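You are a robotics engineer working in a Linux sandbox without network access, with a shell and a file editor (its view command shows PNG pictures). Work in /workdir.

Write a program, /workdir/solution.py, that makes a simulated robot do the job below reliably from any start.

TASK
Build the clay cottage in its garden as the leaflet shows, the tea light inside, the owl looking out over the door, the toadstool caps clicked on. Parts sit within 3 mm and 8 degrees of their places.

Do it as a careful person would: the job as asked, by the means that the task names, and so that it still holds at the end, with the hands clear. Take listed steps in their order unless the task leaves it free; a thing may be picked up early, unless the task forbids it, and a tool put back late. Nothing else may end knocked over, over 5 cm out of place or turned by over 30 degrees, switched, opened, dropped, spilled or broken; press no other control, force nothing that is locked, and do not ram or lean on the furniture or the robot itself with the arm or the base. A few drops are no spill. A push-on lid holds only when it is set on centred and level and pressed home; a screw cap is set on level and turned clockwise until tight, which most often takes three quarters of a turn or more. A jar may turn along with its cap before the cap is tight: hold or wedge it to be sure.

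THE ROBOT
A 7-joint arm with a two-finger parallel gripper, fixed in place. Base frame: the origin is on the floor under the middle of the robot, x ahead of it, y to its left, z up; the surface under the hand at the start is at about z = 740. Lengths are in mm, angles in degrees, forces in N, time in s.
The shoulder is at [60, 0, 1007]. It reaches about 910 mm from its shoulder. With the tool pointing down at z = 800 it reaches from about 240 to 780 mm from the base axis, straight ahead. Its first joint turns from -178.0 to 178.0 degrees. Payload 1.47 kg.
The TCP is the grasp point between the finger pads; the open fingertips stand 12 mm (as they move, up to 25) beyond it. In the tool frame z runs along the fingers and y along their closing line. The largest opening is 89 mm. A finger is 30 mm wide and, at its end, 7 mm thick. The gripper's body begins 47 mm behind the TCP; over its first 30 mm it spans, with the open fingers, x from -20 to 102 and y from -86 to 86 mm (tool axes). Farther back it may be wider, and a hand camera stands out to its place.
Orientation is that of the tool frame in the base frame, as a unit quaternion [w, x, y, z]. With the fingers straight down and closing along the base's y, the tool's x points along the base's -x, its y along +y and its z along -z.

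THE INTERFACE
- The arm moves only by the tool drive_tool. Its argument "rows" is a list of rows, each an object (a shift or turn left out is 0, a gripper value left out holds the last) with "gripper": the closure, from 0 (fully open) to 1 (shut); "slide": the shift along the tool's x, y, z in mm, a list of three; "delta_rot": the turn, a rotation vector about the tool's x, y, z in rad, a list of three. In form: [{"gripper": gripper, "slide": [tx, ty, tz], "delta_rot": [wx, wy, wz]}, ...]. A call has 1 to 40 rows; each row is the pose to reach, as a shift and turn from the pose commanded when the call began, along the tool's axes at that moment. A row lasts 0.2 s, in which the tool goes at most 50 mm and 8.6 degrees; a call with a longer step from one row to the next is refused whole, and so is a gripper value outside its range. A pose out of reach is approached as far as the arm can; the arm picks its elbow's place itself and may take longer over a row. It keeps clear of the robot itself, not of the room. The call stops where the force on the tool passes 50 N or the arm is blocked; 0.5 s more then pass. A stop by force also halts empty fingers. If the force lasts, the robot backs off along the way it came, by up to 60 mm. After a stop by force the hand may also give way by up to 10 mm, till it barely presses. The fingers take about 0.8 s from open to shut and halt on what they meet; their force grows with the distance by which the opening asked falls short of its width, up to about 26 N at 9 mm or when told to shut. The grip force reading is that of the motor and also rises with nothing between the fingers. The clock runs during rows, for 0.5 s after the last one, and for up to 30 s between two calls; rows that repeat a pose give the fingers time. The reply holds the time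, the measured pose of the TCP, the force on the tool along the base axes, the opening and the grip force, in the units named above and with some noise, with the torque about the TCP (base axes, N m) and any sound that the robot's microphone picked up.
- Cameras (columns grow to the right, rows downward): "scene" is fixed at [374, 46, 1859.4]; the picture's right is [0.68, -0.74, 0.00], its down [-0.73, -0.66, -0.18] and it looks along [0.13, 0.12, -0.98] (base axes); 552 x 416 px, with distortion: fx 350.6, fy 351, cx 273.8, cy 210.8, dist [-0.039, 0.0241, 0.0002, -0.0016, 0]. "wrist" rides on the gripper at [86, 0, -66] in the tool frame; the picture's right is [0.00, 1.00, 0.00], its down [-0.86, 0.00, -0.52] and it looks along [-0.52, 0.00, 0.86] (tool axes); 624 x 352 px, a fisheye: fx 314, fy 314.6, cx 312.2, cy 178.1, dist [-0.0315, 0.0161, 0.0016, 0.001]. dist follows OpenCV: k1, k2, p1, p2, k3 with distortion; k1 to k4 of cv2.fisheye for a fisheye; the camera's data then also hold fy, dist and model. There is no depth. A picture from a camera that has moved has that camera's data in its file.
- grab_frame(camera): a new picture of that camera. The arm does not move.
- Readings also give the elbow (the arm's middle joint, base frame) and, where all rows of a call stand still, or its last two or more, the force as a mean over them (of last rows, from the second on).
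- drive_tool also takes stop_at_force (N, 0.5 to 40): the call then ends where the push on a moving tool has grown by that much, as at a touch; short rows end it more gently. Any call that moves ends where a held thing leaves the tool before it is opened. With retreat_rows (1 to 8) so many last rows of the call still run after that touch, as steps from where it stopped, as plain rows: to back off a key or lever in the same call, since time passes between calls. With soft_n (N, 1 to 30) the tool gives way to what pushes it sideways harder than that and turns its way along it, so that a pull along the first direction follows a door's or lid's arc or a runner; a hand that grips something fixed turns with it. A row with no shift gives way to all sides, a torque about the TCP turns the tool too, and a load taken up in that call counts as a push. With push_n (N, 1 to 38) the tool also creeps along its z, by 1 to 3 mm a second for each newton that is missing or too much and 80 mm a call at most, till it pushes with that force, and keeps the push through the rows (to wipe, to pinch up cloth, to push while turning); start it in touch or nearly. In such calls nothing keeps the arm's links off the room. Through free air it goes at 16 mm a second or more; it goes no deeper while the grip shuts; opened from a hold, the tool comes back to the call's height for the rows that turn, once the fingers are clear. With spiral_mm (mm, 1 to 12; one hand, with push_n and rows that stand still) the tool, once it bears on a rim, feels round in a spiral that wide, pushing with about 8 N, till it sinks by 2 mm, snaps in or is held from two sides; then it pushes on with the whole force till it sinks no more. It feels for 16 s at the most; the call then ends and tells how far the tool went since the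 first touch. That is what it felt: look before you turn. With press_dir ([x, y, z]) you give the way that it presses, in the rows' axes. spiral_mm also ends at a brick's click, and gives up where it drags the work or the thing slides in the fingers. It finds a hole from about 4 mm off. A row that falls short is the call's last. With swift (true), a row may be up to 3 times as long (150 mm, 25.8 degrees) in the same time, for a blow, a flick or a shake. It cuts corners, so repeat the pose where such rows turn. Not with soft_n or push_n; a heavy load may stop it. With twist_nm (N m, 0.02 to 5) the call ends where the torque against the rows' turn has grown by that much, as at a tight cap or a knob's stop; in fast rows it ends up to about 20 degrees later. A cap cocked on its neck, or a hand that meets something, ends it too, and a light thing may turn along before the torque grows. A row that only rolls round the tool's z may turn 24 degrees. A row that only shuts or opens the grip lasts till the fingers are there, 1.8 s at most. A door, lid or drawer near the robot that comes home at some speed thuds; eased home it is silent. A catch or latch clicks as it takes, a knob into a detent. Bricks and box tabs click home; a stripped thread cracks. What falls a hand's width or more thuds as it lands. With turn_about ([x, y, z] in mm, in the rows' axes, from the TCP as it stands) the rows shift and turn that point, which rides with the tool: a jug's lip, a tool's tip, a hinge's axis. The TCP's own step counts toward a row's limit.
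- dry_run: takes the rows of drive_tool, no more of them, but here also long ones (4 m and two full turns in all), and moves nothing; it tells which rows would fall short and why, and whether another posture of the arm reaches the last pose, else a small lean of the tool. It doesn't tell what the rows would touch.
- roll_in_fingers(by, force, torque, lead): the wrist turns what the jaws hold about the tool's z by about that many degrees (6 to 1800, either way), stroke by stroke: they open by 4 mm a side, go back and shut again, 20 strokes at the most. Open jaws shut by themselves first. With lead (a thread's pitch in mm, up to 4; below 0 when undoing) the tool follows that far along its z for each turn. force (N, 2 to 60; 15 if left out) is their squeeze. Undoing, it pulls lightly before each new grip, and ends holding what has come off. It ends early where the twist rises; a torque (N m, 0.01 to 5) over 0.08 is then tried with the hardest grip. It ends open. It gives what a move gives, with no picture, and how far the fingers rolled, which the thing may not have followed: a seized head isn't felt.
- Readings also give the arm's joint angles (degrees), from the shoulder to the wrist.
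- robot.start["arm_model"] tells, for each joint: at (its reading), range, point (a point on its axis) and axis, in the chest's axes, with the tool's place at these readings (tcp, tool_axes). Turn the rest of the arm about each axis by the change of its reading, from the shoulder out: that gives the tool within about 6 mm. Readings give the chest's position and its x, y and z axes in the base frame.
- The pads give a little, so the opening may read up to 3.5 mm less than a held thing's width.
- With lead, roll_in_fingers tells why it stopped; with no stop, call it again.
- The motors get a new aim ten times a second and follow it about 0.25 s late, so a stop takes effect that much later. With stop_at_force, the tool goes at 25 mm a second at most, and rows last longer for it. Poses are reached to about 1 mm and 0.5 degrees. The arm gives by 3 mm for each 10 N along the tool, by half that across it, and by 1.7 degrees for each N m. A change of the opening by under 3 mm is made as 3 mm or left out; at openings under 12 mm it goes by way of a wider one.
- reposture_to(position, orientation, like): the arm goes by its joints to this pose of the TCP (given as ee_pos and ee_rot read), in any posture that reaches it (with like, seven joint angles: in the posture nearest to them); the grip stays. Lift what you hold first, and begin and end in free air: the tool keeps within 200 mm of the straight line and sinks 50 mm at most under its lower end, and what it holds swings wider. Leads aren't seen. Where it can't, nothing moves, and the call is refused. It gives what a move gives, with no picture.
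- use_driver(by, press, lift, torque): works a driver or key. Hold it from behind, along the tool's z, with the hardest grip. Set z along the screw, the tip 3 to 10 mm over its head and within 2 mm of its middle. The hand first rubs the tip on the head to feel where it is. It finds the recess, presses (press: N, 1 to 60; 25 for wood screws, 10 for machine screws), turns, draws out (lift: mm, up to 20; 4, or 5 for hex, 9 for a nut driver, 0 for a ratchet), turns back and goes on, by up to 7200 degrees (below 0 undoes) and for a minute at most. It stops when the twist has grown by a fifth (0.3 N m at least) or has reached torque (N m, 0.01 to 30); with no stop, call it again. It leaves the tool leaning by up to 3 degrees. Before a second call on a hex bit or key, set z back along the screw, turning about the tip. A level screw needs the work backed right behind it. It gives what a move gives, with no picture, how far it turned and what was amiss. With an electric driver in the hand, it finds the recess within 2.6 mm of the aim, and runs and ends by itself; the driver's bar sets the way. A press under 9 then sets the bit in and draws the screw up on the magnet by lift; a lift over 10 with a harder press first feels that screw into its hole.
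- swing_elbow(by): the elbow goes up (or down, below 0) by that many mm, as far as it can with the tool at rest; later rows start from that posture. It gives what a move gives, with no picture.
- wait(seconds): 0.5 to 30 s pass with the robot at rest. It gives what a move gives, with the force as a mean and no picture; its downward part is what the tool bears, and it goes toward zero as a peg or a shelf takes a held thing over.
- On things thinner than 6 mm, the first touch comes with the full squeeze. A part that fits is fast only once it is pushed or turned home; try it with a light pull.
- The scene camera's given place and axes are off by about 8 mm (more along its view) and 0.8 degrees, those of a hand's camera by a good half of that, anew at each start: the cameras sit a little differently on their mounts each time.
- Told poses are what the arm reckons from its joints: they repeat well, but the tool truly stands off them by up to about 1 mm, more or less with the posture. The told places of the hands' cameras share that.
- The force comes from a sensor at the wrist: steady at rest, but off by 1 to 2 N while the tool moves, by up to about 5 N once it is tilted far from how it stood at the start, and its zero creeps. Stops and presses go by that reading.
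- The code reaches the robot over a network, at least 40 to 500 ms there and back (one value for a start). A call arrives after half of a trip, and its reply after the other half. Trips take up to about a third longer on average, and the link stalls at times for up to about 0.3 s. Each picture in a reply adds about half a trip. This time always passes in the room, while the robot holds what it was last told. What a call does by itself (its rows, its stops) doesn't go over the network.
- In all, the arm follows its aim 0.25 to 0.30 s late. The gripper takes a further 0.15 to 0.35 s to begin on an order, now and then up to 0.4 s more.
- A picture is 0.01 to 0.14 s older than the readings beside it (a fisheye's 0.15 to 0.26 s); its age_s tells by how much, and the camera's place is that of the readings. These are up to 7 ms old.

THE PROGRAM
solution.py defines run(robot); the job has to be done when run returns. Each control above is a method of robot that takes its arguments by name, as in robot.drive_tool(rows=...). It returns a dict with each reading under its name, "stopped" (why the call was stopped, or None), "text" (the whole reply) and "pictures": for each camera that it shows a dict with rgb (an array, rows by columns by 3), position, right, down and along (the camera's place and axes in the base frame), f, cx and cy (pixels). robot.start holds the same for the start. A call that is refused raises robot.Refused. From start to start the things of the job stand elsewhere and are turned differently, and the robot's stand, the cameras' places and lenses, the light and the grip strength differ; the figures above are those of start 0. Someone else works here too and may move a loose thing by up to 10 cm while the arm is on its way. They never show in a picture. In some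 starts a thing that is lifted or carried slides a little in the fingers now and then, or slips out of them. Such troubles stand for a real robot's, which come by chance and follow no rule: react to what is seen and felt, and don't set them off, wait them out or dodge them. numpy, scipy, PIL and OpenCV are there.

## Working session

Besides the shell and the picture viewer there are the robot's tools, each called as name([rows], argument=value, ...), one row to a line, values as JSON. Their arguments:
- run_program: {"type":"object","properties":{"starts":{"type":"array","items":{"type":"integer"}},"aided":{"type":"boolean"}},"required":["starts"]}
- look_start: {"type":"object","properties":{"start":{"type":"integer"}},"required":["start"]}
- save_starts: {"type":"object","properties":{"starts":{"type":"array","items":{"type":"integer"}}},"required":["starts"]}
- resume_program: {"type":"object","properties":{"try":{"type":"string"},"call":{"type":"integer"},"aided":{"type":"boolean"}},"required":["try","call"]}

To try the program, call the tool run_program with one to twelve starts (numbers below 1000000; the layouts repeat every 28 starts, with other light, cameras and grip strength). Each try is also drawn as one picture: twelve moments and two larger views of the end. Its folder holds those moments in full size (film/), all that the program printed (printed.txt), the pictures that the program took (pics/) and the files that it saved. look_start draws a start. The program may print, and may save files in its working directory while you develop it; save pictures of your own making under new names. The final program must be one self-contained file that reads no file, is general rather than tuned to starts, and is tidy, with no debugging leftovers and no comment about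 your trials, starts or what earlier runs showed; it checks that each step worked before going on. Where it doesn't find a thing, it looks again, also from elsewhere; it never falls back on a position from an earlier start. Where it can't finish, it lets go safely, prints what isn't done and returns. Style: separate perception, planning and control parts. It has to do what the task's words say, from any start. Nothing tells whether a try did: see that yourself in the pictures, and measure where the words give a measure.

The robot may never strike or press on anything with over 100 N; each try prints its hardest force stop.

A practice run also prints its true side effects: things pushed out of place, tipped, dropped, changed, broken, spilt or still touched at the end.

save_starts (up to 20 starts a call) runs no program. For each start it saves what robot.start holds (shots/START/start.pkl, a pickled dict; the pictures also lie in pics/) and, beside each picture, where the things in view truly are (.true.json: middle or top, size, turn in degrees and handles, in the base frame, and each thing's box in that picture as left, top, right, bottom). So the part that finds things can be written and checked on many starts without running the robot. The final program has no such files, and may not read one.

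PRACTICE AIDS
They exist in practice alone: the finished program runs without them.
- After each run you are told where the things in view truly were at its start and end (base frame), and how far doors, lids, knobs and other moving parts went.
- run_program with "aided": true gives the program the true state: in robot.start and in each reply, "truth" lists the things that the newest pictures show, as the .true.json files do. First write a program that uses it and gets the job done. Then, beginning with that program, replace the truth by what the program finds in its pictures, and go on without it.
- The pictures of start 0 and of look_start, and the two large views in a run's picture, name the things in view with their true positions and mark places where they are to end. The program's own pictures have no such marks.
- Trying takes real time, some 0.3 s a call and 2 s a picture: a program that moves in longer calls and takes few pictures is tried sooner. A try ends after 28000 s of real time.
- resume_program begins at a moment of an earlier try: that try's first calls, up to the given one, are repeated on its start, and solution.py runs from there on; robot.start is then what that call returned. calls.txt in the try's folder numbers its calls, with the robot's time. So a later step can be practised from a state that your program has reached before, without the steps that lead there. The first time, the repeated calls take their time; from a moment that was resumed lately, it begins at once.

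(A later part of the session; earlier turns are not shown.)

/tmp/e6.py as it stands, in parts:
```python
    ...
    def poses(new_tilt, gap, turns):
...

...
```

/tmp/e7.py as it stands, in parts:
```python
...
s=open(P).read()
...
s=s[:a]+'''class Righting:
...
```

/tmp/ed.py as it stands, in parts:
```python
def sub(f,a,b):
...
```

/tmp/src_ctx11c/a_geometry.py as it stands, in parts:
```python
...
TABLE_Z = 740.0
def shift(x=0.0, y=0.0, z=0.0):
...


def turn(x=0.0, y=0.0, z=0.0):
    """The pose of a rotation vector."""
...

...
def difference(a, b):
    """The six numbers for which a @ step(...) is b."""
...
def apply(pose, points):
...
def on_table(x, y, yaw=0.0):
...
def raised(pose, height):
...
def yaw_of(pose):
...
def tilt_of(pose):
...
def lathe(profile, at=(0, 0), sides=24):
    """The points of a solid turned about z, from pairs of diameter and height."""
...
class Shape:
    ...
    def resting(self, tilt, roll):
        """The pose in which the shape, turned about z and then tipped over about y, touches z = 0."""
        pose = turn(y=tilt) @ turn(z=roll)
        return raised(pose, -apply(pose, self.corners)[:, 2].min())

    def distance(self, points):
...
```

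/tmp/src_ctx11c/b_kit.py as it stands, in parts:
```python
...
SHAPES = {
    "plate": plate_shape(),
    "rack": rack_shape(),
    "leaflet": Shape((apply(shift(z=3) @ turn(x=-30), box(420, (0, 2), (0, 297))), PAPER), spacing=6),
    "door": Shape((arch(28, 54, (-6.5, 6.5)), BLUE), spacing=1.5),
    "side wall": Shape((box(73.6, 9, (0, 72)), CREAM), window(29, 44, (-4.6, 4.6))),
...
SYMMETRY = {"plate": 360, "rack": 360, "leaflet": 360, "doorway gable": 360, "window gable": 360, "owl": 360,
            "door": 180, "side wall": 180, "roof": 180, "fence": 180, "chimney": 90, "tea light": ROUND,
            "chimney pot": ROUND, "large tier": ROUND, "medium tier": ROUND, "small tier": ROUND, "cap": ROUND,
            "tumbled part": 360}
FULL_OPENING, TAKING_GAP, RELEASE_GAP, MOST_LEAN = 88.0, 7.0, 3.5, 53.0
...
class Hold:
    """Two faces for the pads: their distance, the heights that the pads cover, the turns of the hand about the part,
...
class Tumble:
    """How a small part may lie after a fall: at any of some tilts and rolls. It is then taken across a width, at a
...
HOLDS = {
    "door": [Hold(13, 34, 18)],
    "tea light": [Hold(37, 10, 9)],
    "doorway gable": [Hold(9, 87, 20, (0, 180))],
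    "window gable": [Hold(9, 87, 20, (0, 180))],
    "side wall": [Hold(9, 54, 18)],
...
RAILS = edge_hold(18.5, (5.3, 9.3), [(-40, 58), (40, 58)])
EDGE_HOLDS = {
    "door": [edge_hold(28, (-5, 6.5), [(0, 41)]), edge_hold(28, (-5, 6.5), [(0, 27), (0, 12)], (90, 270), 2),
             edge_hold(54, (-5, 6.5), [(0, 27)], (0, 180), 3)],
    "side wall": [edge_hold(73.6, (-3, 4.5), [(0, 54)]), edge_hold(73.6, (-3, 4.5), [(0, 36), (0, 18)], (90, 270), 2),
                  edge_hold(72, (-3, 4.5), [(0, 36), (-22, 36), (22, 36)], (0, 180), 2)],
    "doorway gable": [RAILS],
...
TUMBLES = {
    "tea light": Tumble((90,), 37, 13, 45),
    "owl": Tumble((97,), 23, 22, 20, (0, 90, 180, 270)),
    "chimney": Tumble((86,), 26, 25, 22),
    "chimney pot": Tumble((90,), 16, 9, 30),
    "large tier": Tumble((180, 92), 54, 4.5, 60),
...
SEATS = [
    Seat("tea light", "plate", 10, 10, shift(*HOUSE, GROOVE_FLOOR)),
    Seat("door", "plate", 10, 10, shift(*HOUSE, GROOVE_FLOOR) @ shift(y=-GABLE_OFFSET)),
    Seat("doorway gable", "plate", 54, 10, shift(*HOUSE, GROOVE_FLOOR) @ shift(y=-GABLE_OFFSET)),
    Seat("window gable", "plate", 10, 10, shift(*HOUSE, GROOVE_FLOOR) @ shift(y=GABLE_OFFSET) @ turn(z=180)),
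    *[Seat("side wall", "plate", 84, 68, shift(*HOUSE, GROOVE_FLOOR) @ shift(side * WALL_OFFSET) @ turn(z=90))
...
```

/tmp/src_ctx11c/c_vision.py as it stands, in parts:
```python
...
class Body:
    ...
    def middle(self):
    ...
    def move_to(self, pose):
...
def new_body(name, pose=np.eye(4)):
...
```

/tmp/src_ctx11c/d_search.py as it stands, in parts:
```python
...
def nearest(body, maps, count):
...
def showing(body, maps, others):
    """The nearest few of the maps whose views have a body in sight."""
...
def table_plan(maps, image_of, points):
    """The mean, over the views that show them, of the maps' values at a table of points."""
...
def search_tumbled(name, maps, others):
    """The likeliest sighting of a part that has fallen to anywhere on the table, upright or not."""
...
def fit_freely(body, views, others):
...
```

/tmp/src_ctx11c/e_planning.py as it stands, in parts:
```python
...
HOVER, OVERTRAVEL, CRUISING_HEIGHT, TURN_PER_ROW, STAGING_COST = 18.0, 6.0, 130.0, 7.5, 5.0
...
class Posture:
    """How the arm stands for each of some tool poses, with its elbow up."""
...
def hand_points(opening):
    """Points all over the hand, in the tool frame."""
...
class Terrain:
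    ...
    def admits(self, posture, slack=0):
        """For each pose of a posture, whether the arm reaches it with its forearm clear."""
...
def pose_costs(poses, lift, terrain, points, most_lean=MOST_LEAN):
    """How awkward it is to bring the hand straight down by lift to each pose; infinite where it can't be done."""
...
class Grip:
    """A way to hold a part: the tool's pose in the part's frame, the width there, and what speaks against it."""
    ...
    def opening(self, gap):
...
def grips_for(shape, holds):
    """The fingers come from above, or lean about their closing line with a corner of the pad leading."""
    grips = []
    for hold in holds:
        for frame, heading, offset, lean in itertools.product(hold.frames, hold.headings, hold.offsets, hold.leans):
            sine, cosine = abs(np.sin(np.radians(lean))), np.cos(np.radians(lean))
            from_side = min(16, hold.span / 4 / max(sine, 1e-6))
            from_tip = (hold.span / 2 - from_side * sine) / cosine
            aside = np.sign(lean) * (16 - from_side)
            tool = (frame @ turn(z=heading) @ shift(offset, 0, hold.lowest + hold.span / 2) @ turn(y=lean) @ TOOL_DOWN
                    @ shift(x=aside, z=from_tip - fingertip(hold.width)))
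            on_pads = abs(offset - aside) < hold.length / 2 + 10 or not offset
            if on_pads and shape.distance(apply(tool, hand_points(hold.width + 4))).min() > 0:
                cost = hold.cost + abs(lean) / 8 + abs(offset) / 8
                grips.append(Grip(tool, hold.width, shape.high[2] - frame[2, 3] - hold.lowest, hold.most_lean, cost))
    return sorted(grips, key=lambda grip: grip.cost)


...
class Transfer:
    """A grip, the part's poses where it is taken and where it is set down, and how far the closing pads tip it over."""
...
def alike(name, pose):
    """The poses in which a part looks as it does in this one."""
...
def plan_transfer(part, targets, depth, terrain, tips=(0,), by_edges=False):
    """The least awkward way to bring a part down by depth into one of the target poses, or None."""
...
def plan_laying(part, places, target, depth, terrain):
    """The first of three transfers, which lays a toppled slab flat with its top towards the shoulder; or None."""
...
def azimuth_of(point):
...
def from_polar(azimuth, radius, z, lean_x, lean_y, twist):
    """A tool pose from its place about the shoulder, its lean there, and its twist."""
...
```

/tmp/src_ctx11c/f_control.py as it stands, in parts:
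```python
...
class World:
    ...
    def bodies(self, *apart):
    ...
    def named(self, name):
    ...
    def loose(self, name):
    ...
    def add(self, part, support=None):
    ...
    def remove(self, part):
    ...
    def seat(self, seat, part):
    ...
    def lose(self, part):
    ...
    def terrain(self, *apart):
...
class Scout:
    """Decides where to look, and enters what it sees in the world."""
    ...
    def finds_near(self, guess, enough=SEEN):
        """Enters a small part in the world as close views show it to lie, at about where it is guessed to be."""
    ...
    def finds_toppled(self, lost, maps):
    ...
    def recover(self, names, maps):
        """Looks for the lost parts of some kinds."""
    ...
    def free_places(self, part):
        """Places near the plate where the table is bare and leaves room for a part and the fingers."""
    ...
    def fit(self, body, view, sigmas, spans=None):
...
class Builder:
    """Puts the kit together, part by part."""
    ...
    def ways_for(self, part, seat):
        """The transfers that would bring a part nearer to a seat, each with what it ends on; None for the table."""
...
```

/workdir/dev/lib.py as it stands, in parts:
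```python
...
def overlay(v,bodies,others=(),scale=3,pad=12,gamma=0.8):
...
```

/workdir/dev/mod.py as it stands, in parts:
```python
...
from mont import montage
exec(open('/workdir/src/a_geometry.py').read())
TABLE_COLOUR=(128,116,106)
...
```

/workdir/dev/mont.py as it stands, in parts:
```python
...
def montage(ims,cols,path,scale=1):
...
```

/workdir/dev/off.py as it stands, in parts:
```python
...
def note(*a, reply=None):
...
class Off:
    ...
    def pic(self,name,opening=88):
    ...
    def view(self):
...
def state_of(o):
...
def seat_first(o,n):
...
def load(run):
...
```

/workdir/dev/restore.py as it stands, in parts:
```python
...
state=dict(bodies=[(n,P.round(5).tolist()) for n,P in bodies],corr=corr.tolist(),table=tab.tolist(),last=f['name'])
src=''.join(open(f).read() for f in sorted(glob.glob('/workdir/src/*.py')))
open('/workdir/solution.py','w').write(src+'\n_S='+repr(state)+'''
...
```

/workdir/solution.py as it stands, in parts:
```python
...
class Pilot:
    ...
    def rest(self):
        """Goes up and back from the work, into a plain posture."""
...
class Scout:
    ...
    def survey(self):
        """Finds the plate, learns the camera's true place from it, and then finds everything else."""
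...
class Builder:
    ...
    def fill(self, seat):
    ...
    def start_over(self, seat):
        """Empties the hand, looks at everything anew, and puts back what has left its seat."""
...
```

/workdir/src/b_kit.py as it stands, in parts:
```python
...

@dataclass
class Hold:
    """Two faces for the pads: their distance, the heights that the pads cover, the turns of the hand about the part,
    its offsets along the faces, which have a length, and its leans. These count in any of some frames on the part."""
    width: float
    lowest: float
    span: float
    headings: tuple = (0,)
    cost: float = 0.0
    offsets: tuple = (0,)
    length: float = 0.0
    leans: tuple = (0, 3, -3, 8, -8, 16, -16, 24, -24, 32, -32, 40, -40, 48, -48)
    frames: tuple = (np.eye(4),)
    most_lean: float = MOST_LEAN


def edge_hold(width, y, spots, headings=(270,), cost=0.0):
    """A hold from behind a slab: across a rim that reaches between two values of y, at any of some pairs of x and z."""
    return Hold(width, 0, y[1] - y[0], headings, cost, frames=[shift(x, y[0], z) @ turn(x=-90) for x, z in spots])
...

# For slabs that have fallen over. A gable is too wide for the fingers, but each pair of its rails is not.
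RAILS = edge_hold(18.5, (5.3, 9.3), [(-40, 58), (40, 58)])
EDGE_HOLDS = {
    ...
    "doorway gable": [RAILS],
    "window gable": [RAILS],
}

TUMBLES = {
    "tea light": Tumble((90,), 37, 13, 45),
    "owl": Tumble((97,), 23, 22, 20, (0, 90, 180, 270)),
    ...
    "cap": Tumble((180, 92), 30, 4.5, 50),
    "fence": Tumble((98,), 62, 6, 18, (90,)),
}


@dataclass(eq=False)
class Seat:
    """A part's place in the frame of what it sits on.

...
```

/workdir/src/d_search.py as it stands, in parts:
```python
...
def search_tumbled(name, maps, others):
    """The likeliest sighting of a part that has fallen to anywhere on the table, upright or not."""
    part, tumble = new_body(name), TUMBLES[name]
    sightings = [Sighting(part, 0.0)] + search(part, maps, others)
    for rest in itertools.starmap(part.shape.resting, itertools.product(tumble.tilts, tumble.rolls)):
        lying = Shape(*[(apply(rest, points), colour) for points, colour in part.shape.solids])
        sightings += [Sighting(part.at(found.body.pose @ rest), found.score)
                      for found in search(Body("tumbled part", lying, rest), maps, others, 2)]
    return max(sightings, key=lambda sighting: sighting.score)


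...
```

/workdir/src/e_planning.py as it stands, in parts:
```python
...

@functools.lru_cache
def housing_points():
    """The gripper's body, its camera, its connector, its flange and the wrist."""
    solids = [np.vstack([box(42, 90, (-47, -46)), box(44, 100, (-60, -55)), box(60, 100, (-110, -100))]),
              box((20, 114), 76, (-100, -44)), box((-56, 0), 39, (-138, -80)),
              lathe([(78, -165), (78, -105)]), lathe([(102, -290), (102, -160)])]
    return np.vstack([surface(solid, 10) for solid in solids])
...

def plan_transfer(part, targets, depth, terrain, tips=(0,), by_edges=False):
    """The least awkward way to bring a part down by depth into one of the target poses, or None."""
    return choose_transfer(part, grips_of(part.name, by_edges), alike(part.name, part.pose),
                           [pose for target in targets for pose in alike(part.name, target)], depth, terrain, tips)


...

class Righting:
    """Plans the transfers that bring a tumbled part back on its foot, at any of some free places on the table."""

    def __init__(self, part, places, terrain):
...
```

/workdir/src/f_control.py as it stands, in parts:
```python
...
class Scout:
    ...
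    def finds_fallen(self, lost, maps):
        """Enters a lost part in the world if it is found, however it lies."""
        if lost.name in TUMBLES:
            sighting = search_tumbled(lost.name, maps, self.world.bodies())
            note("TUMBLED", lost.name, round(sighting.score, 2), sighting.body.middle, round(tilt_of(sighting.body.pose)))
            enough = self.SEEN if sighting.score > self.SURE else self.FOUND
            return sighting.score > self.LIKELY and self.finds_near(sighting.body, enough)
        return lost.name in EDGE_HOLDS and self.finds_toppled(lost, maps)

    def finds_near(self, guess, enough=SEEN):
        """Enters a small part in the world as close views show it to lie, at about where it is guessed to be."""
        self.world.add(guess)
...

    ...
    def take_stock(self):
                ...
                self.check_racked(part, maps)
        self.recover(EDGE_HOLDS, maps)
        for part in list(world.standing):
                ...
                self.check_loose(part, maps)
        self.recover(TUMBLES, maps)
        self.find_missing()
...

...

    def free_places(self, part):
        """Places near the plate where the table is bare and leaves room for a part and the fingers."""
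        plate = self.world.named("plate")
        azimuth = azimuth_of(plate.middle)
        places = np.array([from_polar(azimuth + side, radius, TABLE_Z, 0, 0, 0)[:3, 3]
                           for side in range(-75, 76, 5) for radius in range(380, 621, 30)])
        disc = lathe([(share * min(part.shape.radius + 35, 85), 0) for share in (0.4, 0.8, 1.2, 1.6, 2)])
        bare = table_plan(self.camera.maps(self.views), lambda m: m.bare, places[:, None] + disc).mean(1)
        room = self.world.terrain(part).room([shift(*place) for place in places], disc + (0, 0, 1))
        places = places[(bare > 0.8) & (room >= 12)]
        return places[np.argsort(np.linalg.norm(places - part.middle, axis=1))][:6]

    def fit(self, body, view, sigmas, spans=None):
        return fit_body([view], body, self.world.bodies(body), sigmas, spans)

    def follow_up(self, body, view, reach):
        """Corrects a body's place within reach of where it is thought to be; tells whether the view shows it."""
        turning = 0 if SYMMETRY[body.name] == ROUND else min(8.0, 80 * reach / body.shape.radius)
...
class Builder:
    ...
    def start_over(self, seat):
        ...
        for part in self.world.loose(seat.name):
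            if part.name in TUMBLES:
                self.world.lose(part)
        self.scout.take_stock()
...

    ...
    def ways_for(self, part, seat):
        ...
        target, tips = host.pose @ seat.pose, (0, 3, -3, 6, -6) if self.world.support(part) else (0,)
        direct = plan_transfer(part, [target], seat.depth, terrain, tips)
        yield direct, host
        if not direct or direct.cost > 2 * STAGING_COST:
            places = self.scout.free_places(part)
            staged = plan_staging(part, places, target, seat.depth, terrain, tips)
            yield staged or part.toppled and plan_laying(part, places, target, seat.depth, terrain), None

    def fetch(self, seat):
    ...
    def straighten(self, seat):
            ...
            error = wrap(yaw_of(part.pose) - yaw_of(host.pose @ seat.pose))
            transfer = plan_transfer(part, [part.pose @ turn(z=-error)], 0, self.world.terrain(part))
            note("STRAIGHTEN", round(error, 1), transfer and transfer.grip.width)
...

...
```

```bash
cd /workdir && cat > /tmp/t3.py <<'E'
exec(open('/workdir/dev/off.py').read())
o=load('074_start195'); w=o.world; s=Scout(o)
seat_first(o,5)
wall=w.loose('side wall')[0]; w.remove(wall)
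s.views=[o.pic(i) for i in (194,196,198,200,203,205,207,209,211,213)]
part=wall
plate=w.named('plate'); azimuth = azimuth_of(plate.middle)
places = np.array([from_polar(azimuth + side, radius, TABLE_Z, 0, 0, 0)[:3, 3] for side in range(-75, 76, 5) for radius in range(380, 621, 30)])
disc = lathe([(share * min(part.shape.radius + 35, 85), 0) for share in (0.4, 0.8, 1.2, 1.6, 2)])
maps=o.maps(s.views)
bare = table_plan(maps, lambda m: m.bare, places[:, None] + disc).mean(1)
room = w.terrain(part).room([shift(*place) for place in places], disc + (0, 0, 1))
print((bare.reshape(31,-1).T*99).astype(int)); print(room.reshape(31,-1).T)
cells = np.mgrid[-200:1000:3, -400:900:3, TABLE_Z:TABLE_Z + 1].transpose(1, 2, 3, 0)[:, :, 0]
b=table_plan(maps,lambda m:m.bare,cells)
rgb=np.dstack([table_plan(maps,lambda m:m.view.rgb[...,k].astype(np.float32),cells) for k in (2,1,0)])
im=np.dstack([b*255]*3)
for p,r in zip(places,room): cv2.circle(rgb,(int((p[1]+400)/3),int((p[0]+200)/3)),1,(0,255,0) if r>=12 else (0,0,255),-1)
montage([rgb.astype(np.uint8),im.astype(np.uint8)],2,'v/m.png',1.7)
E
time python3 /tmp/t3.py
```

```text
[[ 7  8 12 13 14 13 11 10 15 23 33 41 48 52 53 54 54 53 56 56 51 43 36 25 16  8  5  9 16 22 21]
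 [ 6  6  8 11 11 10 11 16 24 36 47 55 58 60 62 62 59 60 63 64 61 57 47 35 19  9  5  7 11 13 12]
 [ 4  4  6  8  8  9 14 25 41 53 58 62 62 65 61 58 61 66 71 67 61 58 56 47 32 16  7  6  7  7  4]
 [ 2  3  4  8  8 12 24 41 56 65 67 67 67 63 55 52 57 68 74 68 52 52 60 62 48 28 14  5  5  4  1]
 [ 1  1  4  7  8 18 39 60 70 73 73 73 70 60 46 38 47 67 77 67 44 46 64 73 66 47 24 10  4  3  1]
 [ 1  1  4  7 12 28 53 74 81 80 79 79 72 52 30 21 35 65 81 67 38 40 67 83 77 62 38 16  4  4  2]
 [ 0  1  4  7 17 41 68 82 86 84 84 85 74 43 16 10 25 61 83 68 35 37 69 87 80 69 50 23  8  5  2]
 [ 0  0  3  9 24 54 76 86 87 85 86 88 76 38 11  3 19 58 84 68 30 34 70 86 79 69 56 27  8  2  2]
 [ 0  1  4 12 34 65 79 87 88 85 83 89 79 43 11  4 17 54 84 67 28 33 73 87 78 67 55 25  6  2  1]]
[[12 12 12 12 12 12 12 12 12 12  0  0  0  0  0  0  0  0  0  0  0  0  1 12 12 12 12 12 12 12 12]
 [12 12 12 12 12 12 12 12 12 12  0  0  0  0  0  0  0  0  0  0  0  0  0  0 12 12 12 12 12 12 12]
 [12 12 12 12 12 12 12 12 12  6  0  0  0  0  0  0  0  0  0  0  0  0  0  0 12 12 12 12 12 12 12]
 [12 12 12 12 12 12 12  6  6 12  0  0  0  0  0  0  0  0  0  0  0  0  0  0 12 12 12 12 12 12 12]
 [12 12 12 12 12 12  1  0  0  6  0  0  0  0  0  0  0  0  0  0  0  0  0  0  0  0  6 12 12 12 12]
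 [12 12 12 12 12  0  0  0  0  0  1  0  0  0  0  0  0  0  0  0  0  0  0  0  0  0  0 12 12 12 12]
 [12 12 12 12  6  0  0  0  0  0  0  0  0  0  0  0  0  0  0  0  0  0  0  0  0  0  0 12 12 12 12]
 [12 12 12 12  0  0  0  0  0  0  0  0  0  0  0  0  0  0  0  0  0  0  0  0  0  0  0 12 12 12 12]
 [12 12 12 12  0  0  0  0  0  0  0  0  0  0  0  0  0  0  0  0  0  0  0  0  0  0  0 12 12 12 12]]
real	0m1.494s
user	0m1.610s
sys	0m0.112s
```

View /workdir/v/m.png

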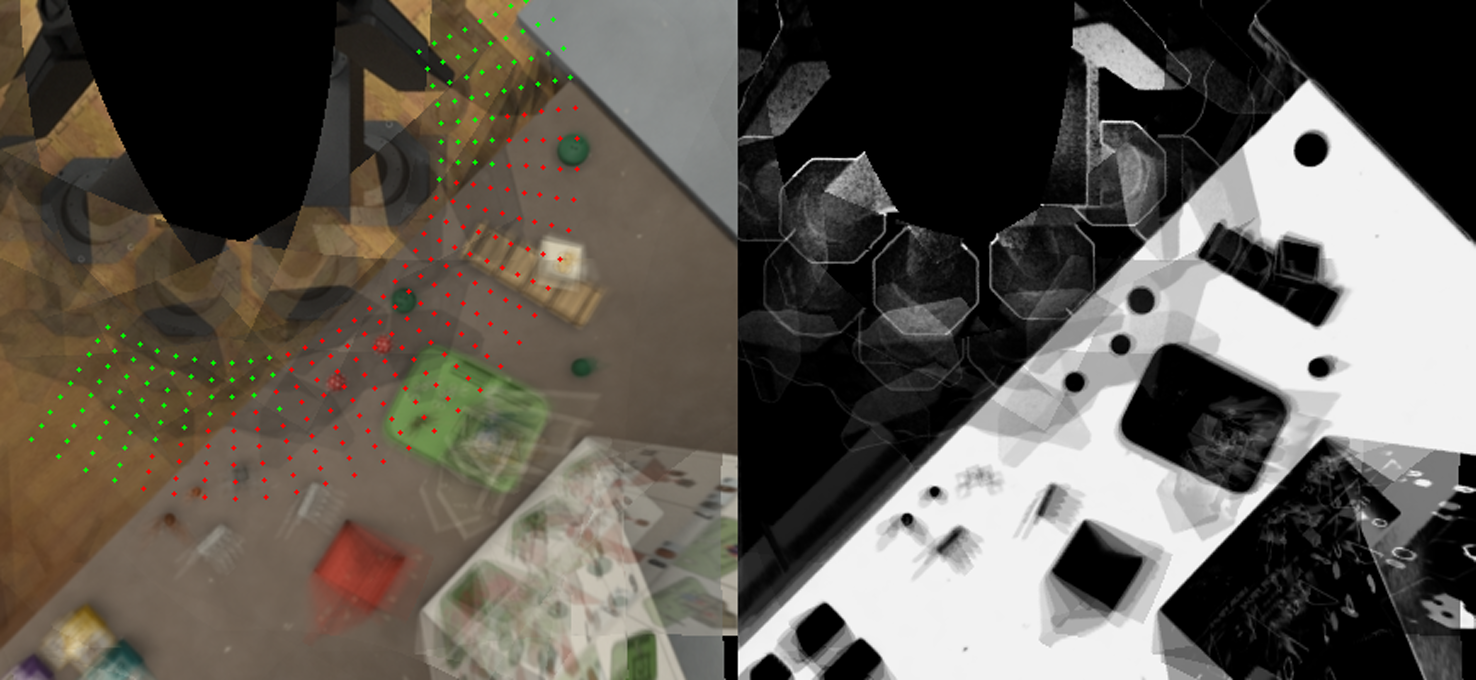

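```bash
cd /workdir && cat dev/ed.py && diff -rq src /tmp/src_ctx11c; ls runs | sed 's/.*start//' | sort -n | uniq | tr '\n' ' '; nproc; free -g | head -2; for d in runs/0{29,50,57,74}_*; do echo -n "$d:$(ls $d/pics 2>/dev/null | wc -l) "; done; cat dev/rl.py
```

```text
def sub(f,a,b):
    s=open(f).read(); assert s.count(a)==1,(f,a,s.count(a)); open(f,'w').write(s.replace(a,b))
K,V,S,P,C=['/workdir/src/'+n for n in ('b_kit.py','c_vision.py','d_search.py','e_planning.py','f_control.py')]
1 5 6 7 12 20 112 113 114 115 116 117 118 119 120 121 122 123 124 125 126 127 128 129 130 131 132 133 134 135 136 137 138 139 140 141 142 143 144 145 146 147 148 149 150 151 152 153 154 155 156 157 158 159 160 161 162 163 164 165 166 167 168 169 170 171 172 173 174 175 176 177 178 179 180 181 182 183 184 185 186 187 188 189 190 191 192 193 194 195 196 2
               total        used        free      shared  buff/cache   available
Mem:               3           0           3           0           0           3
runs/029_start155:176 runs/029_start156:252 runs/029_start157:174 runs/029_start158:172 runs/029_start159:260 runs/029_start160:170 runs/029_start161:172 runs/029_start162:198 runs/029_start163:170 runs/029_start164:172 runs/050_start165:176 runs/050_start166:186 runs/050_start167:210 runs/050_start168:34 runs/050_start169:178 runs/050_start170:212 runs/050_start171:178 runs/050_start172:240 runs/050_start173:178 runs/050_start174:178 runs/050_start175:202 runs/050_start176:206 runs/057_start177:176 runs/057_start178:248 runs/057_start179:176 runs/057_start180:184 runs/057_start181:176 runs/057_start182:206 runs/057_start183:176 runs/057_start184:176 runs/057_start185:180 runs/057_start186:178 runs/074_start187:178 runs/074_start188:184 runs/074_start189:214 runs/074_start190:204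 runs/074_start191:210 runs/074_start192:210 runs/074_start193:176 runs/074_start194:178 runs/074_start195:184 runs/074_start196:218 exec(open('/workdir/dev/lib.py').read())
class Run:
    def __init__(s,d):
        s.L=pickle.load(open(f'/workdir/runs/{d}/log.pkl','rb')); s.fits=s.L['fits']; s.views=s.L['views']; s.moves=s.L['moves']
    def view(s,i,hand=()):
        p=s.views[i]; v=View(p,p['correction'])
        v.hand=[Body('fingers',Shape(*[(b,HOLE) for b in finger_solids(p['opening'])],spacing=50),p['tool'])]+[Body(n,SHAPES[n],P) for n,P in hand]
        v.tool=p['tool']; return v
    def get(s,k):
        f=s.fits[k]; return s.view(f['view'],f['hand']),Body(f['name'],SHAPES[f['name']],f['fit']),[Body(n,SHAPES[n],P) for n,P in f['others']],f
    def at(s,call,name=None):
        return [k for k,f in enumerate(s.fits) if s.views[f['view']]['call']==call and name in(None,f['name'])]
    def show(s,ks,cols=4,scale=2,path='v/m.png',pad=20):
        ims=[]
        for k in ks:
            v,b,o,f=s.get(k); im=overlay(v,[b],o,scale=scale,pad=pad); cv2.putText(im,'%d %.2f'%(s.views[f['view']]['call'],f['score']),(2,14),0,0.5,(0,255,0),1); ims.append(im)
        montage(ims,cols,'/workdir/'+path)
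def pose_of(o):
    P=shift(*o['ee_pos']); P[:3,:3]=Rotation.from_quat(np.roll(o['ee_rot'],-1)).as_matrix(); return P
```

```bash
cd /workdir && cat > /tmp/e1.py <<'E'
exec(open('/workdir/dev/ed.py').read())
G='/workdir/src/a_geometry.py'
sub(G,'''        """The pose in which the shape, turned about z and then tipped over about y, touches z = 0."""
        pose = turn(y=tilt) @ turn(z=roll)
        return raised(pose, -apply(pose, self.corners)[:, 2].min())
''','''        """The pose in which the shape, turned about z and then tipped over about y, lies on the origin."""
        pose = turn(y=tilt) @ turn(z=roll) @ shift(*-self.middle)
        return raised(pose, -apply(pose, self.corners)[:, 2].min())
''')
sub(K,'''# For slabs that have fallen over. A gable is too wide for the fingers, but each pair of its rails is not.
''','''# For large parts that have fallen over. A gable is too wide for the fingers, but each pair of its rails is not.
# The roof is taken by the eave that stands up.
''')
sub(K,'''    "window gable": [RAILS],
}
''','''    "window gable": [RAILS],
    "roof": [Hold(5, -22, 22, (90,), 0, (0, -15, 15), 90, frames=[shift(62, 0, 11.7) @ turn(y=128.7)])],
}
SLABS = ("door", "side wall", "doorway gable", "window gable")
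''')
sub(K,'''    "fence": Tumble((98,), 62, 6, 18, (90,)),
}
''','''    "fence": Tumble((98,), 62, 6, 18, (90,)),
}

# The ways in which each part can lie on the table, as pairs of tilt and roll.
RESTS = {"roof": [(90, 90), (129.4, 0)], **{name: [(90, 90)] for name in SLABS},
         **{name: list(itertools.product(tumble.tilts, tumble.rolls)) for name, tumble in TUMBLES.items()}}
''')
sub(S,'''    part, tumble = new_body(name), TUMBLES[name]
''','''    part = new_body(name)
''')
sub(S,'''itertools.product(tumble.tilts, tumble.rolls)):
        lying''','''RESTS[name]):
        lying''')
s=open(P).read()
a=s.index('@functools.lru_cache\ndef grips_of'); b=s.index('@dataclass\nclass Transfer')
s=s[:a]+'''@functools.lru_cache
def grips_of(name, by_edges=False):
    return grips_for(SHAPES[name], (EDGE_HOLDS if by_edges else HOLDS)[name])


'''+s[b:]
a=s.index('def plan_transfer'); b=s.index('class Righting')
s=s[:a]+'''def plan_transfer(part, target, depth, terrain, tips=(0,)):
    """The least awkward way to bring a part down by depth into a target pose, or None."""
    return choose_transfer(part, grips_of(part.name), alike(part.name, part.pose), alike(part.name, target), depth,
                           terrain, tips)


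def grip_costs(grip, poses, lift, terrain, gap):
    """How awkward a grip is on a part at each of some poses, with the fingers a gap from it."""
    return pose_costs(np.asarray(poses) @ grip.tool, lift, terrain, hand_points(grip.opening(gap)), grip.most_lean)


def choose_transfer(part, grips, sources, targets, depth, terrain, tips=(0,), onward=0.0):
    """The cheapest transfer from any source to any target; onward is the cost that remains at each of these."""
    best = None
    for tip, grip in itertools.product(tips, grips):
        cost = grip.cost + abs(tip)
        if best and cost + np.min(onward) >= best.cost:
            continue
        aslant = abs(np.sin(np.radians(tip))) * part.shape.high[2] + abs((part.pose @ grip.tool)[2, 1]) * grip.depth
        taking = grip_costs(grip, sources @ turn(x=tip), grip.depth, terrain, TAKING_GAP + aslant)
        if np.isfinite(taking.min()):
            setting = grip_costs(grip, targets, depth + HOVER, terrain, RELEASE_GAP) + onward
            cost += taking.min() + setting.min()
            if cost < (best.cost if best else np.inf):
                best = Transfer(grip, sources[taking.argmin()], targets[setting.argmin()], tip,
                                grip.opening(TAKING_GAP + aslant), cost)
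    return best


def plan_staging(part, places, target, depth, terrain, tips):
    """The first transfer of the cheapest chain that leads to a target by way of free places on the table; or None.

    A part that has fallen over may be laid down there, to be gripped anew, before it is stood up.
    """
    name, by_edges = part.name, grips_of(part.name, by_edges=True) if part.toppled else []
    grips, rests = grips_of(name) + by_edges, [(0, 0)] + (RESTS[name] if part.toppled else [])
    stops = np.array([alike(name, on_table(x, y, yaw) @ part.shape.resting(tilt, roll)) for x, y, _ in places
                      for tilt, roll in rests for yaw in range(0, 360 if tilt else SYMMETRY[name], 30)])
    if not len(stops):
        return None
    at_stops = np.array([grip_costs(grip, stops.reshape(-1, 4, 4), grip.depth, terrain, TAKING_GAP) for grip in grips])
    at_stops = at_stops.reshape(len(grips), *stops.shape[:2]).min(2)
    held = [grip_costs(grip, alike(name, target), depth + HOVER, terrain, RELEASE_GAP).min() for grip in grips_of(name)]
    held, own = np.array(held + [np.inf] * len(by_edges)), np.array([grip.cost for grip in grips])
    for _ in range(len(rests)):
        onward = STAGING_COST + (at_stops + (own + held)[:, None]).min(0)
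        held = np.minimum(held, (at_stops + onward).min(1))
    return choose_transfer(part, grips, alike(name, part.pose), stops.reshape(-1, 4, 4), 0, terrain, tips,
                           onward.repeat(stops.shape[1]))


'''+s[b:]
open(P,'w').write(s)
sub(C,'''        if lost.name in TUMBLES:
            sighting = search_tumbled(lost.name, maps, self.world.bodies())
            note("TUMBLED", lost.name, round(sighting.score, 2), sighting.body.middle, round(tilt_of(sighting.body.pose)))
            enough = self.SEEN if sighting.score > self.SURE else self.FOUND
            return sighting.score > self.LIKELY and self.finds_near(sighting.body, enough)
        return lost.name in EDGE_HOLDS and self.finds_toppled(lost, maps)
''','''        if lost.name in SLABS:
            return self.finds_toppled(lost, maps)
        sighting = search_tumbled(lost.name, maps, self.world.bodies())
        note("TUMBLED", lost.name, round(sighting.score, 2), sighting.body.middle, round(tilt_of(sighting.body.pose)))
        enough = self.SEEN if sighting.score > self.SURE else self.FOUND
        return sighting.score > self.LIKELY and self.finds_near(sighting.body, enough)
''')
sub(C,'"""Enters a small part in the world as','"""Enters a part in the world as')
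sub(C,'self.recover(EDGE_HOLDS, maps)','self.recover(SLABS, maps)')
sub(C,'self.recover(TUMBLES, maps)','self.recover(RESTS.keys() - SLABS, maps)')
sub(C,'''            if part.name in TUMBLES:
                self.world.lose(part)''','''            if part.name not in SLABS:
                self.world.lose(part)''')
s=open(C).read()
a=s.index('    def free_places'); b=s.index('    def fit(self')
s=s[:a]+'''    def free_places(self, part):
        """A few places where the table is bare all round a part: the roomiest first, and of those the nearest."""
        azimuth = azimuth_of(self.world.named("plate").middle)
        places = np.array([from_polar(azimuth + side, radius, TABLE_Z, 0, 0, 0)[:3, 3]
                           for side in range(-75, 76, 3) for radius in range(380, 681, 20)])
        places = places[np.argsort(np.linalg.norm(places - part.middle, axis=1))]
        maps, terrain, free = self.camera.maps(self.views), self.world.terrain(part), []
        for margin in (35, 15, -5):
            disc = lathe([(share * min(part.shape.radius + margin, 85), 0) for share in (0.4, 0.8, 1.2, 1.6, 2)])
            bare = (table_plan(maps, lambda m: m.bare, places[:, None] + disc) > 0.5).mean(1)
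            room = terrain.room([shift(*place) for place in places], disc + (0, 0, 1))
            for place in places[(bare > 0.95) & (room >= 12)]:
                if all(np.linalg.norm(place - other) > 70 for other in free):
                    free.append(place)
        return free[:8]

'''+s[b:]
open(C,'w').write(s)
sub(C,'plan_transfer(part, [target], seat.depth','plan_transfer(part, target, seat.depth')
sub(C,'''            places = self.scout.free_places(part)
            staged = plan_staging(part, places, target, seat.depth, terrain, tips)
            yield staged or part.toppled and plan_laying(part, places, target, seat.depth, terrain), None
''','''            yield plan_staging(part, self.scout.free_places(part), target, seat.depth, terrain, tips), None
''')
sub(C,'plan_transfer(part, [part.pose @ turn(z=-error)], 0,','plan_transfer(part, part.pose @ turn(z=-error), 0,')
E
python3 /tmp/e1.py; grep -c STAGING runs/*/notes.txt | grep -v ':0' | tr '\n' ' '; grep -h STAGING runs/0[0-2]*/notes.txt | cut -c1-110 | head -30
cat >> dev/off.py <<'E'
def builder_of(o,s):
    b=Builder.__new__(Builder); b.world,b.scout=o.world,s; return b
def chain(b,seat,part,verbose=True):
    """plans step by step; returns number of transfers or None"""
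    for k in range(Builder.STAGES):
        t=time.time()
        plans=[(tr,sup) for tr,sup in b.ways_for(part,seat) if tr]
        if not plans: return None
        tr,sup=min(plans,key=lambda p:p[0].cost)
        if verbose: print('  ',k,'cost',round(tr.cost,1),'w',tr.grip.width,'leans',round(180-tilt_of(tr.source@tr.grip.tool)),round(180-tilt_of(tr.target@tr.grip.tool)),'to',tr.target[:3,3],'tilt',round(tilt_of(tr.target)),'SEAT'*bool(sup),round(time.time()-t,1),'s')
        if sup: return k+1
        part.move_to(tr.target)
        if part.name in TUMBLES and tilt_of(part.pose)<=TUMBLES[part.name].tipping+1: part.move_to(on_table(*part.middle[:2],yaw_of(part.pose)))
    return None
E
cat > /tmp/t2.py <<'E'
exec(open('/workdir/dev/off.py').read())
o=load('074_start195'); w=o.world; s=Scout(o)
seat_first(o,5)
wall=w.loose('side wall')[0]; w.remove(wall)
s.views=[o.pic(i) for i in (194,196,198,200,203,205,207,209,211,213)]
S,_=pickle.load(open('/tmp/w195.pkl','rb')); wall.move_to(np.array(S['bodies'][-1][1])); w.add(wall)
print(np.array(s.free_places(wall)))
print(chain(builder_of(o,s),SEATS[5],wall))
o=load('074_start196'); w=o.world; s=Scout(o)
seat_first(o,6); roof=w.loose('roof')[0]; w.remove(roof)
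s.views=[o.pic(i) for i in (255,257,259,261,263,265,267,270,272,274)]
t=time.time(); f=search_tumbled('roof',o.maps(s.views),w.bodies()); print(f.score,f.body.middle,tilt_of(f.body.pose),time.time()-t)
roof=f.body; w.add(roof)
vs=[m.view for m in showing(roof,o.maps(s.views),w.bodies(roof))]
ff=fit_freely(roof,vs,w.bodies(roof)); print(ff.score,difference(roof.pose,ff.pose),tilt_of(ff.pose))
montage([overlay(v,[roof],w.bodies(roof),scale=4) for v in vs],3,'v/m.png')
print(np.array(s.free_places(roof)))
print(len(grips_of('roof',True)))
print(chain(builder_of(o,s),SEATS[6],roof))
E
python3 /tmp/t2.py
```

```text
runs/040_start156/notes.txt:1 runs/043_start156/notes.txt:1 runs/046_start159/notes.txt:2 runs/048_start159/notes.txt:2 runs/049_start159/notes.txt:2 runs/051_start159/notes.txt:2 runs/052_start159/notes.txt:1 runs/056_start159/notes.txt:1 runs/062_start184/notes.txt:8 runs/065_start178/notes.txt:1 runs/066_start180/notes.txt:3 runs/067_start180/notes.txt:3 runs/068_start184/notes.txt:1 runs/069_start184/notes.txt:1 runs/070_start184/notes.txt:1 runs/071_start184/notes.txt:2 runs/072_start159/notes.txt:2 runs/073_start159/notes.txt:2 [[173.66 670.43 740.  ]
 [359.   449.66 740.  ]
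 [669.2  302.12 740.  ]
 [566.2  188.04 740.  ]
 [530.57  94.7  740.  ]
 [160.28 591.56 740.  ]
 [146.91 512.69 740.  ]
 [403.3  516.28 740.  ]]
   0 cost 19.2 w 72 leans 17 0 to [377.   480.84 744.6 ] tilt 90  10.8 s
   1 cost 11.7 w 73.6 leans 48 42 to [273.93 361.43 740.  ] tilt 0  10.9 s
   2 cost 0.5 w 9 leans 3 3 to [558.13 410.18 744.  ] tilt 0 SEAT 0.0 s
3
0.7946297637400747 [686.04 371.66 769.9 ] 129.60820270415726 14.150623559951782
0.792778649921507 [ 0.97 -0.76  0.35  0.11  0.58  0.05] 130.19050713775295
[[104.2  477.96 740.  ]
 [111.57 557.62 740.  ]]
44
None
```

View /workdir/v/m.png

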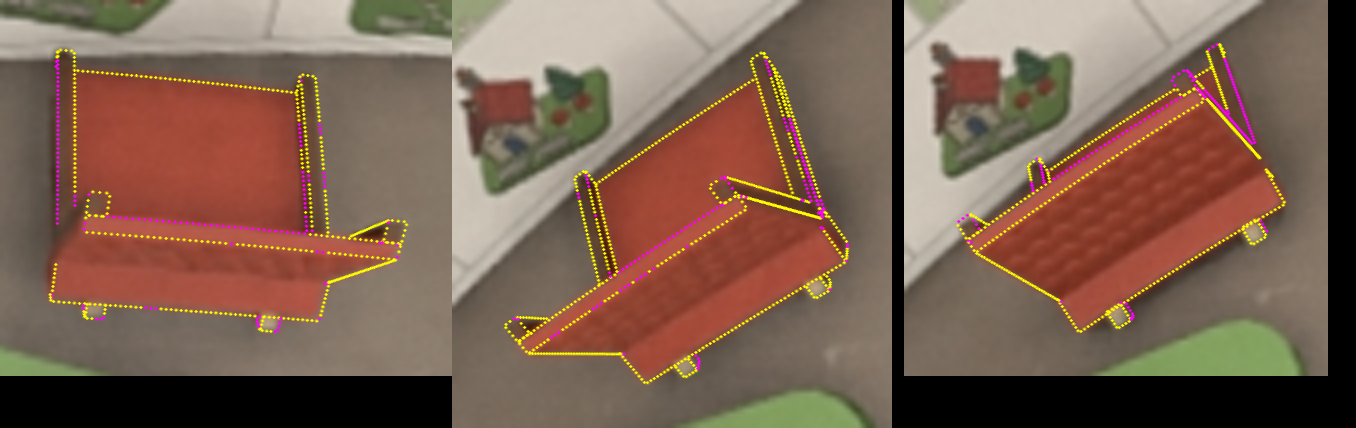

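```bash
cd /workdir && cat > /tmp/e2.py <<'E'
exec(open('/workdir/dev/ed.py').read())
sub(C,'''        for margin in (35, 15, -5):
            disc = lathe([(share * min(part.shape.radius + margin, 85), 0) for share in (0.4, 0.8, 1.2, 1.6, 2)])
''','''        for radius in np.minimum(part.shape.radius * np.array((1, 1, 0.65)) + (35, 10, 0), (85, 70, 50)):
            disc = lathe([(share * radius, 0) for share in (0.4, 0.8, 1.2, 1.6, 2)])
''')
sub(P,'''    if not len(stops):
        return None
''','''    stops = np.array([poses for poses in stops if terrain.room(raised(poses[:1], 1), part.shape.points)[0] >= 6])
    if not len(stops):
        return None
''')
sub(P,'''    stops = np.array([alike(name, on_table(x, y, yaw) @ part.shape.resting(tilt, roll)) for x, y, _ in places
                      for tilt, roll in rests for yaw in range(0, 360 if tilt else SYMMETRY[name], 30)])
''','''    stops = [alike(name, on_table(x, y, yaw) @ part.shape.resting(tilt, roll)) for x, y, _ in places
             for tilt, roll in rests for yaw in range(0, 360 if tilt else SYMMETRY[name], 30)]
''')
E
python3 /tmp/e2.py; python3 /tmp/t2.py
```

```text
[[173.66 670.43 740.  ]
 [153.6  552.12 740.  ]
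 [381.15 482.97 740.  ]
 [336.85 416.36 740.  ]
 [669.2  302.12 740.  ]
 [566.2  188.04 740.  ]
 [524.96 119.2  740.  ]
 [243.11 654.88 740.  ]]
   0 cost 19.2 w 72 leans 17 0 to [354.85 447.53 744.6 ] tilt 90  10.8 s
   1 cost 11.8 w 73.6 leans 48 42 to [273.93 361.43 740.  ] tilt 0  12.4 s
   2 cost 0.5 w 9 leans 3 3 to [558.13 410.18 744.  ] tilt 0 SEAT 0.1 s
3
0.7946297637400747 [686.04 371.66 769.9 ] 129.60820270415726 13.94236969947815
0.792778649921507 [ 0.97 -0.76  0.35  0.11  0.58  0.05] 130.19050713775295
[[104.2  477.96 740.  ]
 [111.57 557.62 740.  ]
 [735.33  79.53 740.  ]
 [699.95   8.   740.  ]
 [152.21 633.32 740.  ]
 [609.33 186.11 740.  ]
 [723.32 149.68 740.  ]
 [508.66 510.99 740.  ]]
44
None
```

```bash
cd /workdir && cat > /tmp/t4.py <<'E'
exec(open('/workdir/dev/off.py').read())
o=load('074_start196'); w=o.world; s=Scout(o)
seat_first(o,6); roof=w.loose('roof')[0]; w.remove(roof)
s.views=[o.pic(i) for i in (255,257,259,261,263,265,267,270,272,274)]
f=search_tumbled('roof',o.maps(s.views),w.bodies()); roof=f.body; w.add(roof)
terrain=w.terrain(roof); places=s.free_places(roof)
pickle.dump((state_of(o),places),open('/tmp/w196.pkl','wb'))
for g in grips_of('roof',True):
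    ps=np.array([p@g.tool for p in alike('roof',roof.pose)]); k=ps[:,2,2].argmin(); ps=ps[k:k+1]
    print(round(g.cost,1),round(g.depth),g.tool[:3,3],round(180-tilt_of(ps[0])),terrain.room(ps,hand_points(g.opening(7))),Posture(ps).reserve,Posture(raised(ps,g.depth)).reserve,terrain.admits(Posture(ps)))
E
python3 /tmp/t4.py
```

```text
0.0 96 [64.12 -0.   10.  ] 1 [12] [4.37] [-14.48] [ True]
0.4 96 [64.75  0.76  9.5 ] 3 [12] [5.78] [-13.12] [ True]
0.4 96 [64.75 -0.76  9.5 ] 3 [12] [2.58] [-16.35] [ True]
1.0 96 [65.67  2.21  8.76] 8 [12] [7.7] [-11.05] [ True]
1.0 96 [65.67 -2.21  8.76] 8 [12] [-0.84] [-19.7] [False]
1.9 96 [ 64.12 -15.    10.  ] 1 [12] [2.51] [-16.28] [ True]
1.9 96 [64.12 15.   10.  ] 1 [12] [5.91] [-12.98] [ True]
2.0 96 [66.81  4.92  7.84] 16 [12] [9.6] [-8.33] [ True]
2.0 96 [66.81 -4.92  7.84] 16 [12] [-7.44] [-25.57] [False]
2.2 96 [ 64.75 -14.24   9.5 ] 3 [12] [4.22] [-14.62] [ True]
2.2 96 [ 64.75 -15.76   9.5 ] 3 [12] [0.44] [-18.45] [ True]
2.2 96 [64.75 15.76  9.5 ] 3 [12] [7.03] [-11.92] [ True]
2.2 96 [64.75 14.24  9.5 ] 3 [12] [4.42] [-14.56] [ True]
2.9 96 [ 65.67 -12.79   8.76] 8 [12] [6.63] [-12.06] [ True]
2.9 96 [ 65.67 -17.21   8.76] 8 [12] [-3.47] [-22.28] [False]
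2.9 96 [65.67 17.21  8.76] 8 [12] [8.45] [-10.35] [ True]
2.9 96 [65.67 12.79  8.76] 8 [12] [1.48] [-17.41] [ True]
3.0 96 [67.53  5.34  7.27] 24 [12] [10.09] [-6.29] [ True]
3.0 96 [67.53 -5.34  7.27] 24 [12] [-14.6] [-31.3] [False]
3.9 96 [ 66.81 -10.08   7.84] 16 [12] [9.31] [-8.54] [ True]
3.9 96 [ 66.81 -19.92   7.84] 16 [12] [-10.83] [-28.93] [False]
3.9 96 [66.81 19.92  7.84] 16 [12] [9.57] [-8.42] [ True]
3.9 96 [66.81 10.08  7.84] 16 [12] [-4.34] [-22.5] [False]
4.0 96 [67.8   4.89  7.05] 32 [12] [9.37] [-4.79] [ True]
4.0 96 [67.8  -4.89  7.05] 32 [12] [-22.31] [-36.89] [False]
4.9 96 [67.53 -9.66  7.27] 24 [12] [10.52] [-5.79] [ True]
4.9 96 [ 67.53 -20.34   7.27] 24 [12] [-18.68] [-35.36] [False]
4.9 96 [67.53 20.34  7.27] 24 [12] [9.34] [-7.11] [ True]
4.9 96 [67.53  9.66  7.27] 24 [12] [-10.81] [-27.52] [False]
5.0 96 [67.63  5.57  7.19] 40 [12] [7.28] [-4.02] [ True]
5.0 96 [67.63 -5.57  7.19] 40 [12] [-31.01] [-42.85] [False]
5.9 96 [ 67.8  -10.11   7.05] 32 [12] [10.45] [-3.62] [ True]
5.9 96 [ 67.8  -19.89   7.05] 32 [12] [-27.01] [-41.59] [False]
5.9 96 [67.8  19.89  7.05] 32 [12] [7.97] [-6.27] [ True]
5.9 96 [67.8  10.11  7.05] 32 [12] [-17.89] [-32.47] [False]
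6.0 96 [67.02  6.5   7.68] 48 [12] [3.81] [-4.04] [ True]
6.0 96 [67.02 -6.5   7.68] 48 [12] [-40.39] [-48.91] [False]
6.9 96 [67.63 -9.43  7.19] 40 [12] [8.98] [-2.23] [ True]
6.9 96 [ 67.63 -20.57   7.19] 40 [12] [-36.3] [-48.14] [False]
6.9 96 [67.63 20.57  7.19] 40 [12] [5.25] [-6.13] [ True]
6.9 96 [67.63  9.43  7.19] 40 [12] [-26.01] [-37.82] [False]
7.9 96 [67.02 -8.5   7.68] 48 [12] [6.07] [-1.69] [ True]
7.9 96 [ 67.02 -21.5    7.68] 48 [12] [-46.19] [-54.74] [False]
7.9 96 [67.02 21.5   7.68] 48 [12] [1.22] [-6.72] [ True]
```

```bash
cd /workdir && cat > /tmp/e3.py <<'E'
exec(open('/workdir/dev/ed.py').read())
sub(K,'''    its offsets along the faces, which have a length, and its leans. These count in any of some frames on the part."""''',
'''    its offsets along the faces, which have a length, and its leans. These count in any of some frames on the part.
    The fingers must rise by depth to get clear of it; if that isn't given, to its top."""''')
sub(K,'''    most_lean: float = MOST_LEAN


def edge_hold''','''    most_lean: float = MOST_LEAN
    depth: float = None


def edge_hold''')
sub(K,'frames=[shift(62, 0, 11.7) @ turn(y=128.7)])','frames=[shift(62, 0, 11.7) @ turn(y=128.7)], depth=24)')
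sub(P,'''                grips.append(Grip(tool, hold.width, shape.high[2] - frame[2, 3] - hold.lowest, hold.most_lean, cost))
''','''                depth = hold.depth or shape.high[2] - frame[2, 3] - hold.lowest
                grips.append(Grip(tool, hold.width, depth, hold.most_lean, cost))
''')
E
python3 /tmp/e3.py; python3 /tmp/t2.py | tail -6
```

```text
 [723.32 149.68 740.  ]
 [508.66 510.99 740.  ]]
44
   0 cost 17.6 w 5 leans 40 50 to [189.36 654.77 794.5 ] tilt 90  3.8 s
   1 cost 5.4 w 15.6 leans 50 40 to [450.16 330.41 798.41] tilt 0 SEAT 0.1 s
2
```

```bash
cd /workdir && cat > dev/restore2.py <<'E'
"""python3 dev/restore2.py RUN NSEATED body.py : like restore.py, from the offline survey of a final-build run"""
exec(open('/workdir/dev/off.py').read())
import os
if not os.path.exists(f'/tmp/state_{sys.argv[1]}.pkl'):
    o=Off(sys.argv[1]); Scout(o).survey(); pickle.dump(state_of(o),open(f'/tmp/state_{sys.argv[1]}.pkl','wb'))
o=load(sys.argv[1]); seat_first(o,int(sys.argv[2])); state=state_of(o)
t=open('/workdir/dev/restore.py').read(); t=t[t.index("src=''.join"):]
exec(t)
E
cat > /tmp/j5.py <<'E'
def job(b):
    seat = next(s for s in SEATS if s not in b.done)
    b.world.lose(b.world.loose(seat.name)[0])
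    b.start_over(seat)
    for seat in SEATS[len(b.done):len(b.done) + 3]:
        b.fill(seat); b.done.append(seat)
    b.pilot.rest()
E
python3 dev/restore2.py 074_start196 6 /tmp/j5.py && tail -c 300 solution.py
```

```text
rn f
_run = run
def run(robot):
    t = _time.process_time()
    try:
        _run(_Spy(robot))
    except Exception:
        note(_tb.format_exc()); print(_tb.format_exc()[-600:])
    finally:
        note("cpu %.0f s" % (_time.process_time() - t))
        _pickle.dump(_LOG, open("log.pkl", "wb"))
```

resume_program(try="074_start196", call=214)

```text
start 196: the program ran to its end; ended at 1165 s after 223 calls; force stops 0; side effects: none; picture: runs/075_start196/film.png
truly, at the start (base frame, mm): garden plate middle [498.0, 326.0, 780.0], turned 26.0 degrees; electric tea light middle [602.0, 162.0, 758.0], turned -57.0 degrees; cottage door middle [246.0, 338.0, 773.0], turned -41.0 degrees; doorway gable middle [349.0, 458.0, 802.0], turned -41.0 degrees; cottage side wall middle [279.0, 377.0, 782.0], turned -41.0 degrees; window gable middle [383.0, 497.0, 802.0], turned -41.0 degrees; cottage side wall middle [313.0, 417.0, 782.0], turned -41.0 degrees; cottage roof middle [810.0, 111.0, 783.0], turned 22.0 degrees; chimney middle [547.0, -36.0, 759.0], turned 55.0 degrees; chimney pot middle [787.0, -15.0, 748.0], turned 135.0 degrees; little owl middle [646.0, 118.0, 759.0], turned 44.0 degrees; large fir tier middle [227.0, 505.0, 750.0], turned 134.0 degrees; medium fir tier middle [259.0, 627.0, 750.0], turned -105.0 degrees; small fir tier middle [404.0, 584.0, 757.0], turned 67.0 degrees; picket fence middle [655.0, -106.0, 759.0], turned -159.0 degrees; picket fence middle [514.0, 80.0, 759.0], turned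 165.0 degrees
truly, at the end (base frame, mm): garden plate middle [498.0, 326.0, 780.0], turned 26.0 degrees; cottage door middle [468.0, 292.0, 771.0], turned -154.0 degrees; cottage roof middle [449.0, 330.0, 841.0], turned 25.0 degrees; chimney middle [434.0, 363.0, 894.0], turned 115.0 degrees; chimney pot middle [787.0, -15.0, 748.0], turned 135.0 degrees; little owl middle [465.0, 298.0, 894.0], turned 25.0 degrees; large fir tier middle [227.0, 505.0, 750.0], turned 134.0 degrees; medium fir tier middle [259.0, 627.0, 750.0], turned -105.0 degrees; small fir tier middle [404.0, 584.0, 757.0], turned 67.0 degrees; picket fence middle [655.0, -106.0, 759.0], turned -159.0 degrees; picket fence middle [514.0, 80.0, 759.0], turned 165.0 degrees; toadstool cap middle [696.0, 223.0, 749.0], turned -123.0 degrees; toadstool cap middle [745.0, -116.0, 749.0], turned -132.0 degrees; slab holder middle [313.0, 416.0, 747.0], turned -41.0 degrees
roof: the roof is not where it was
```

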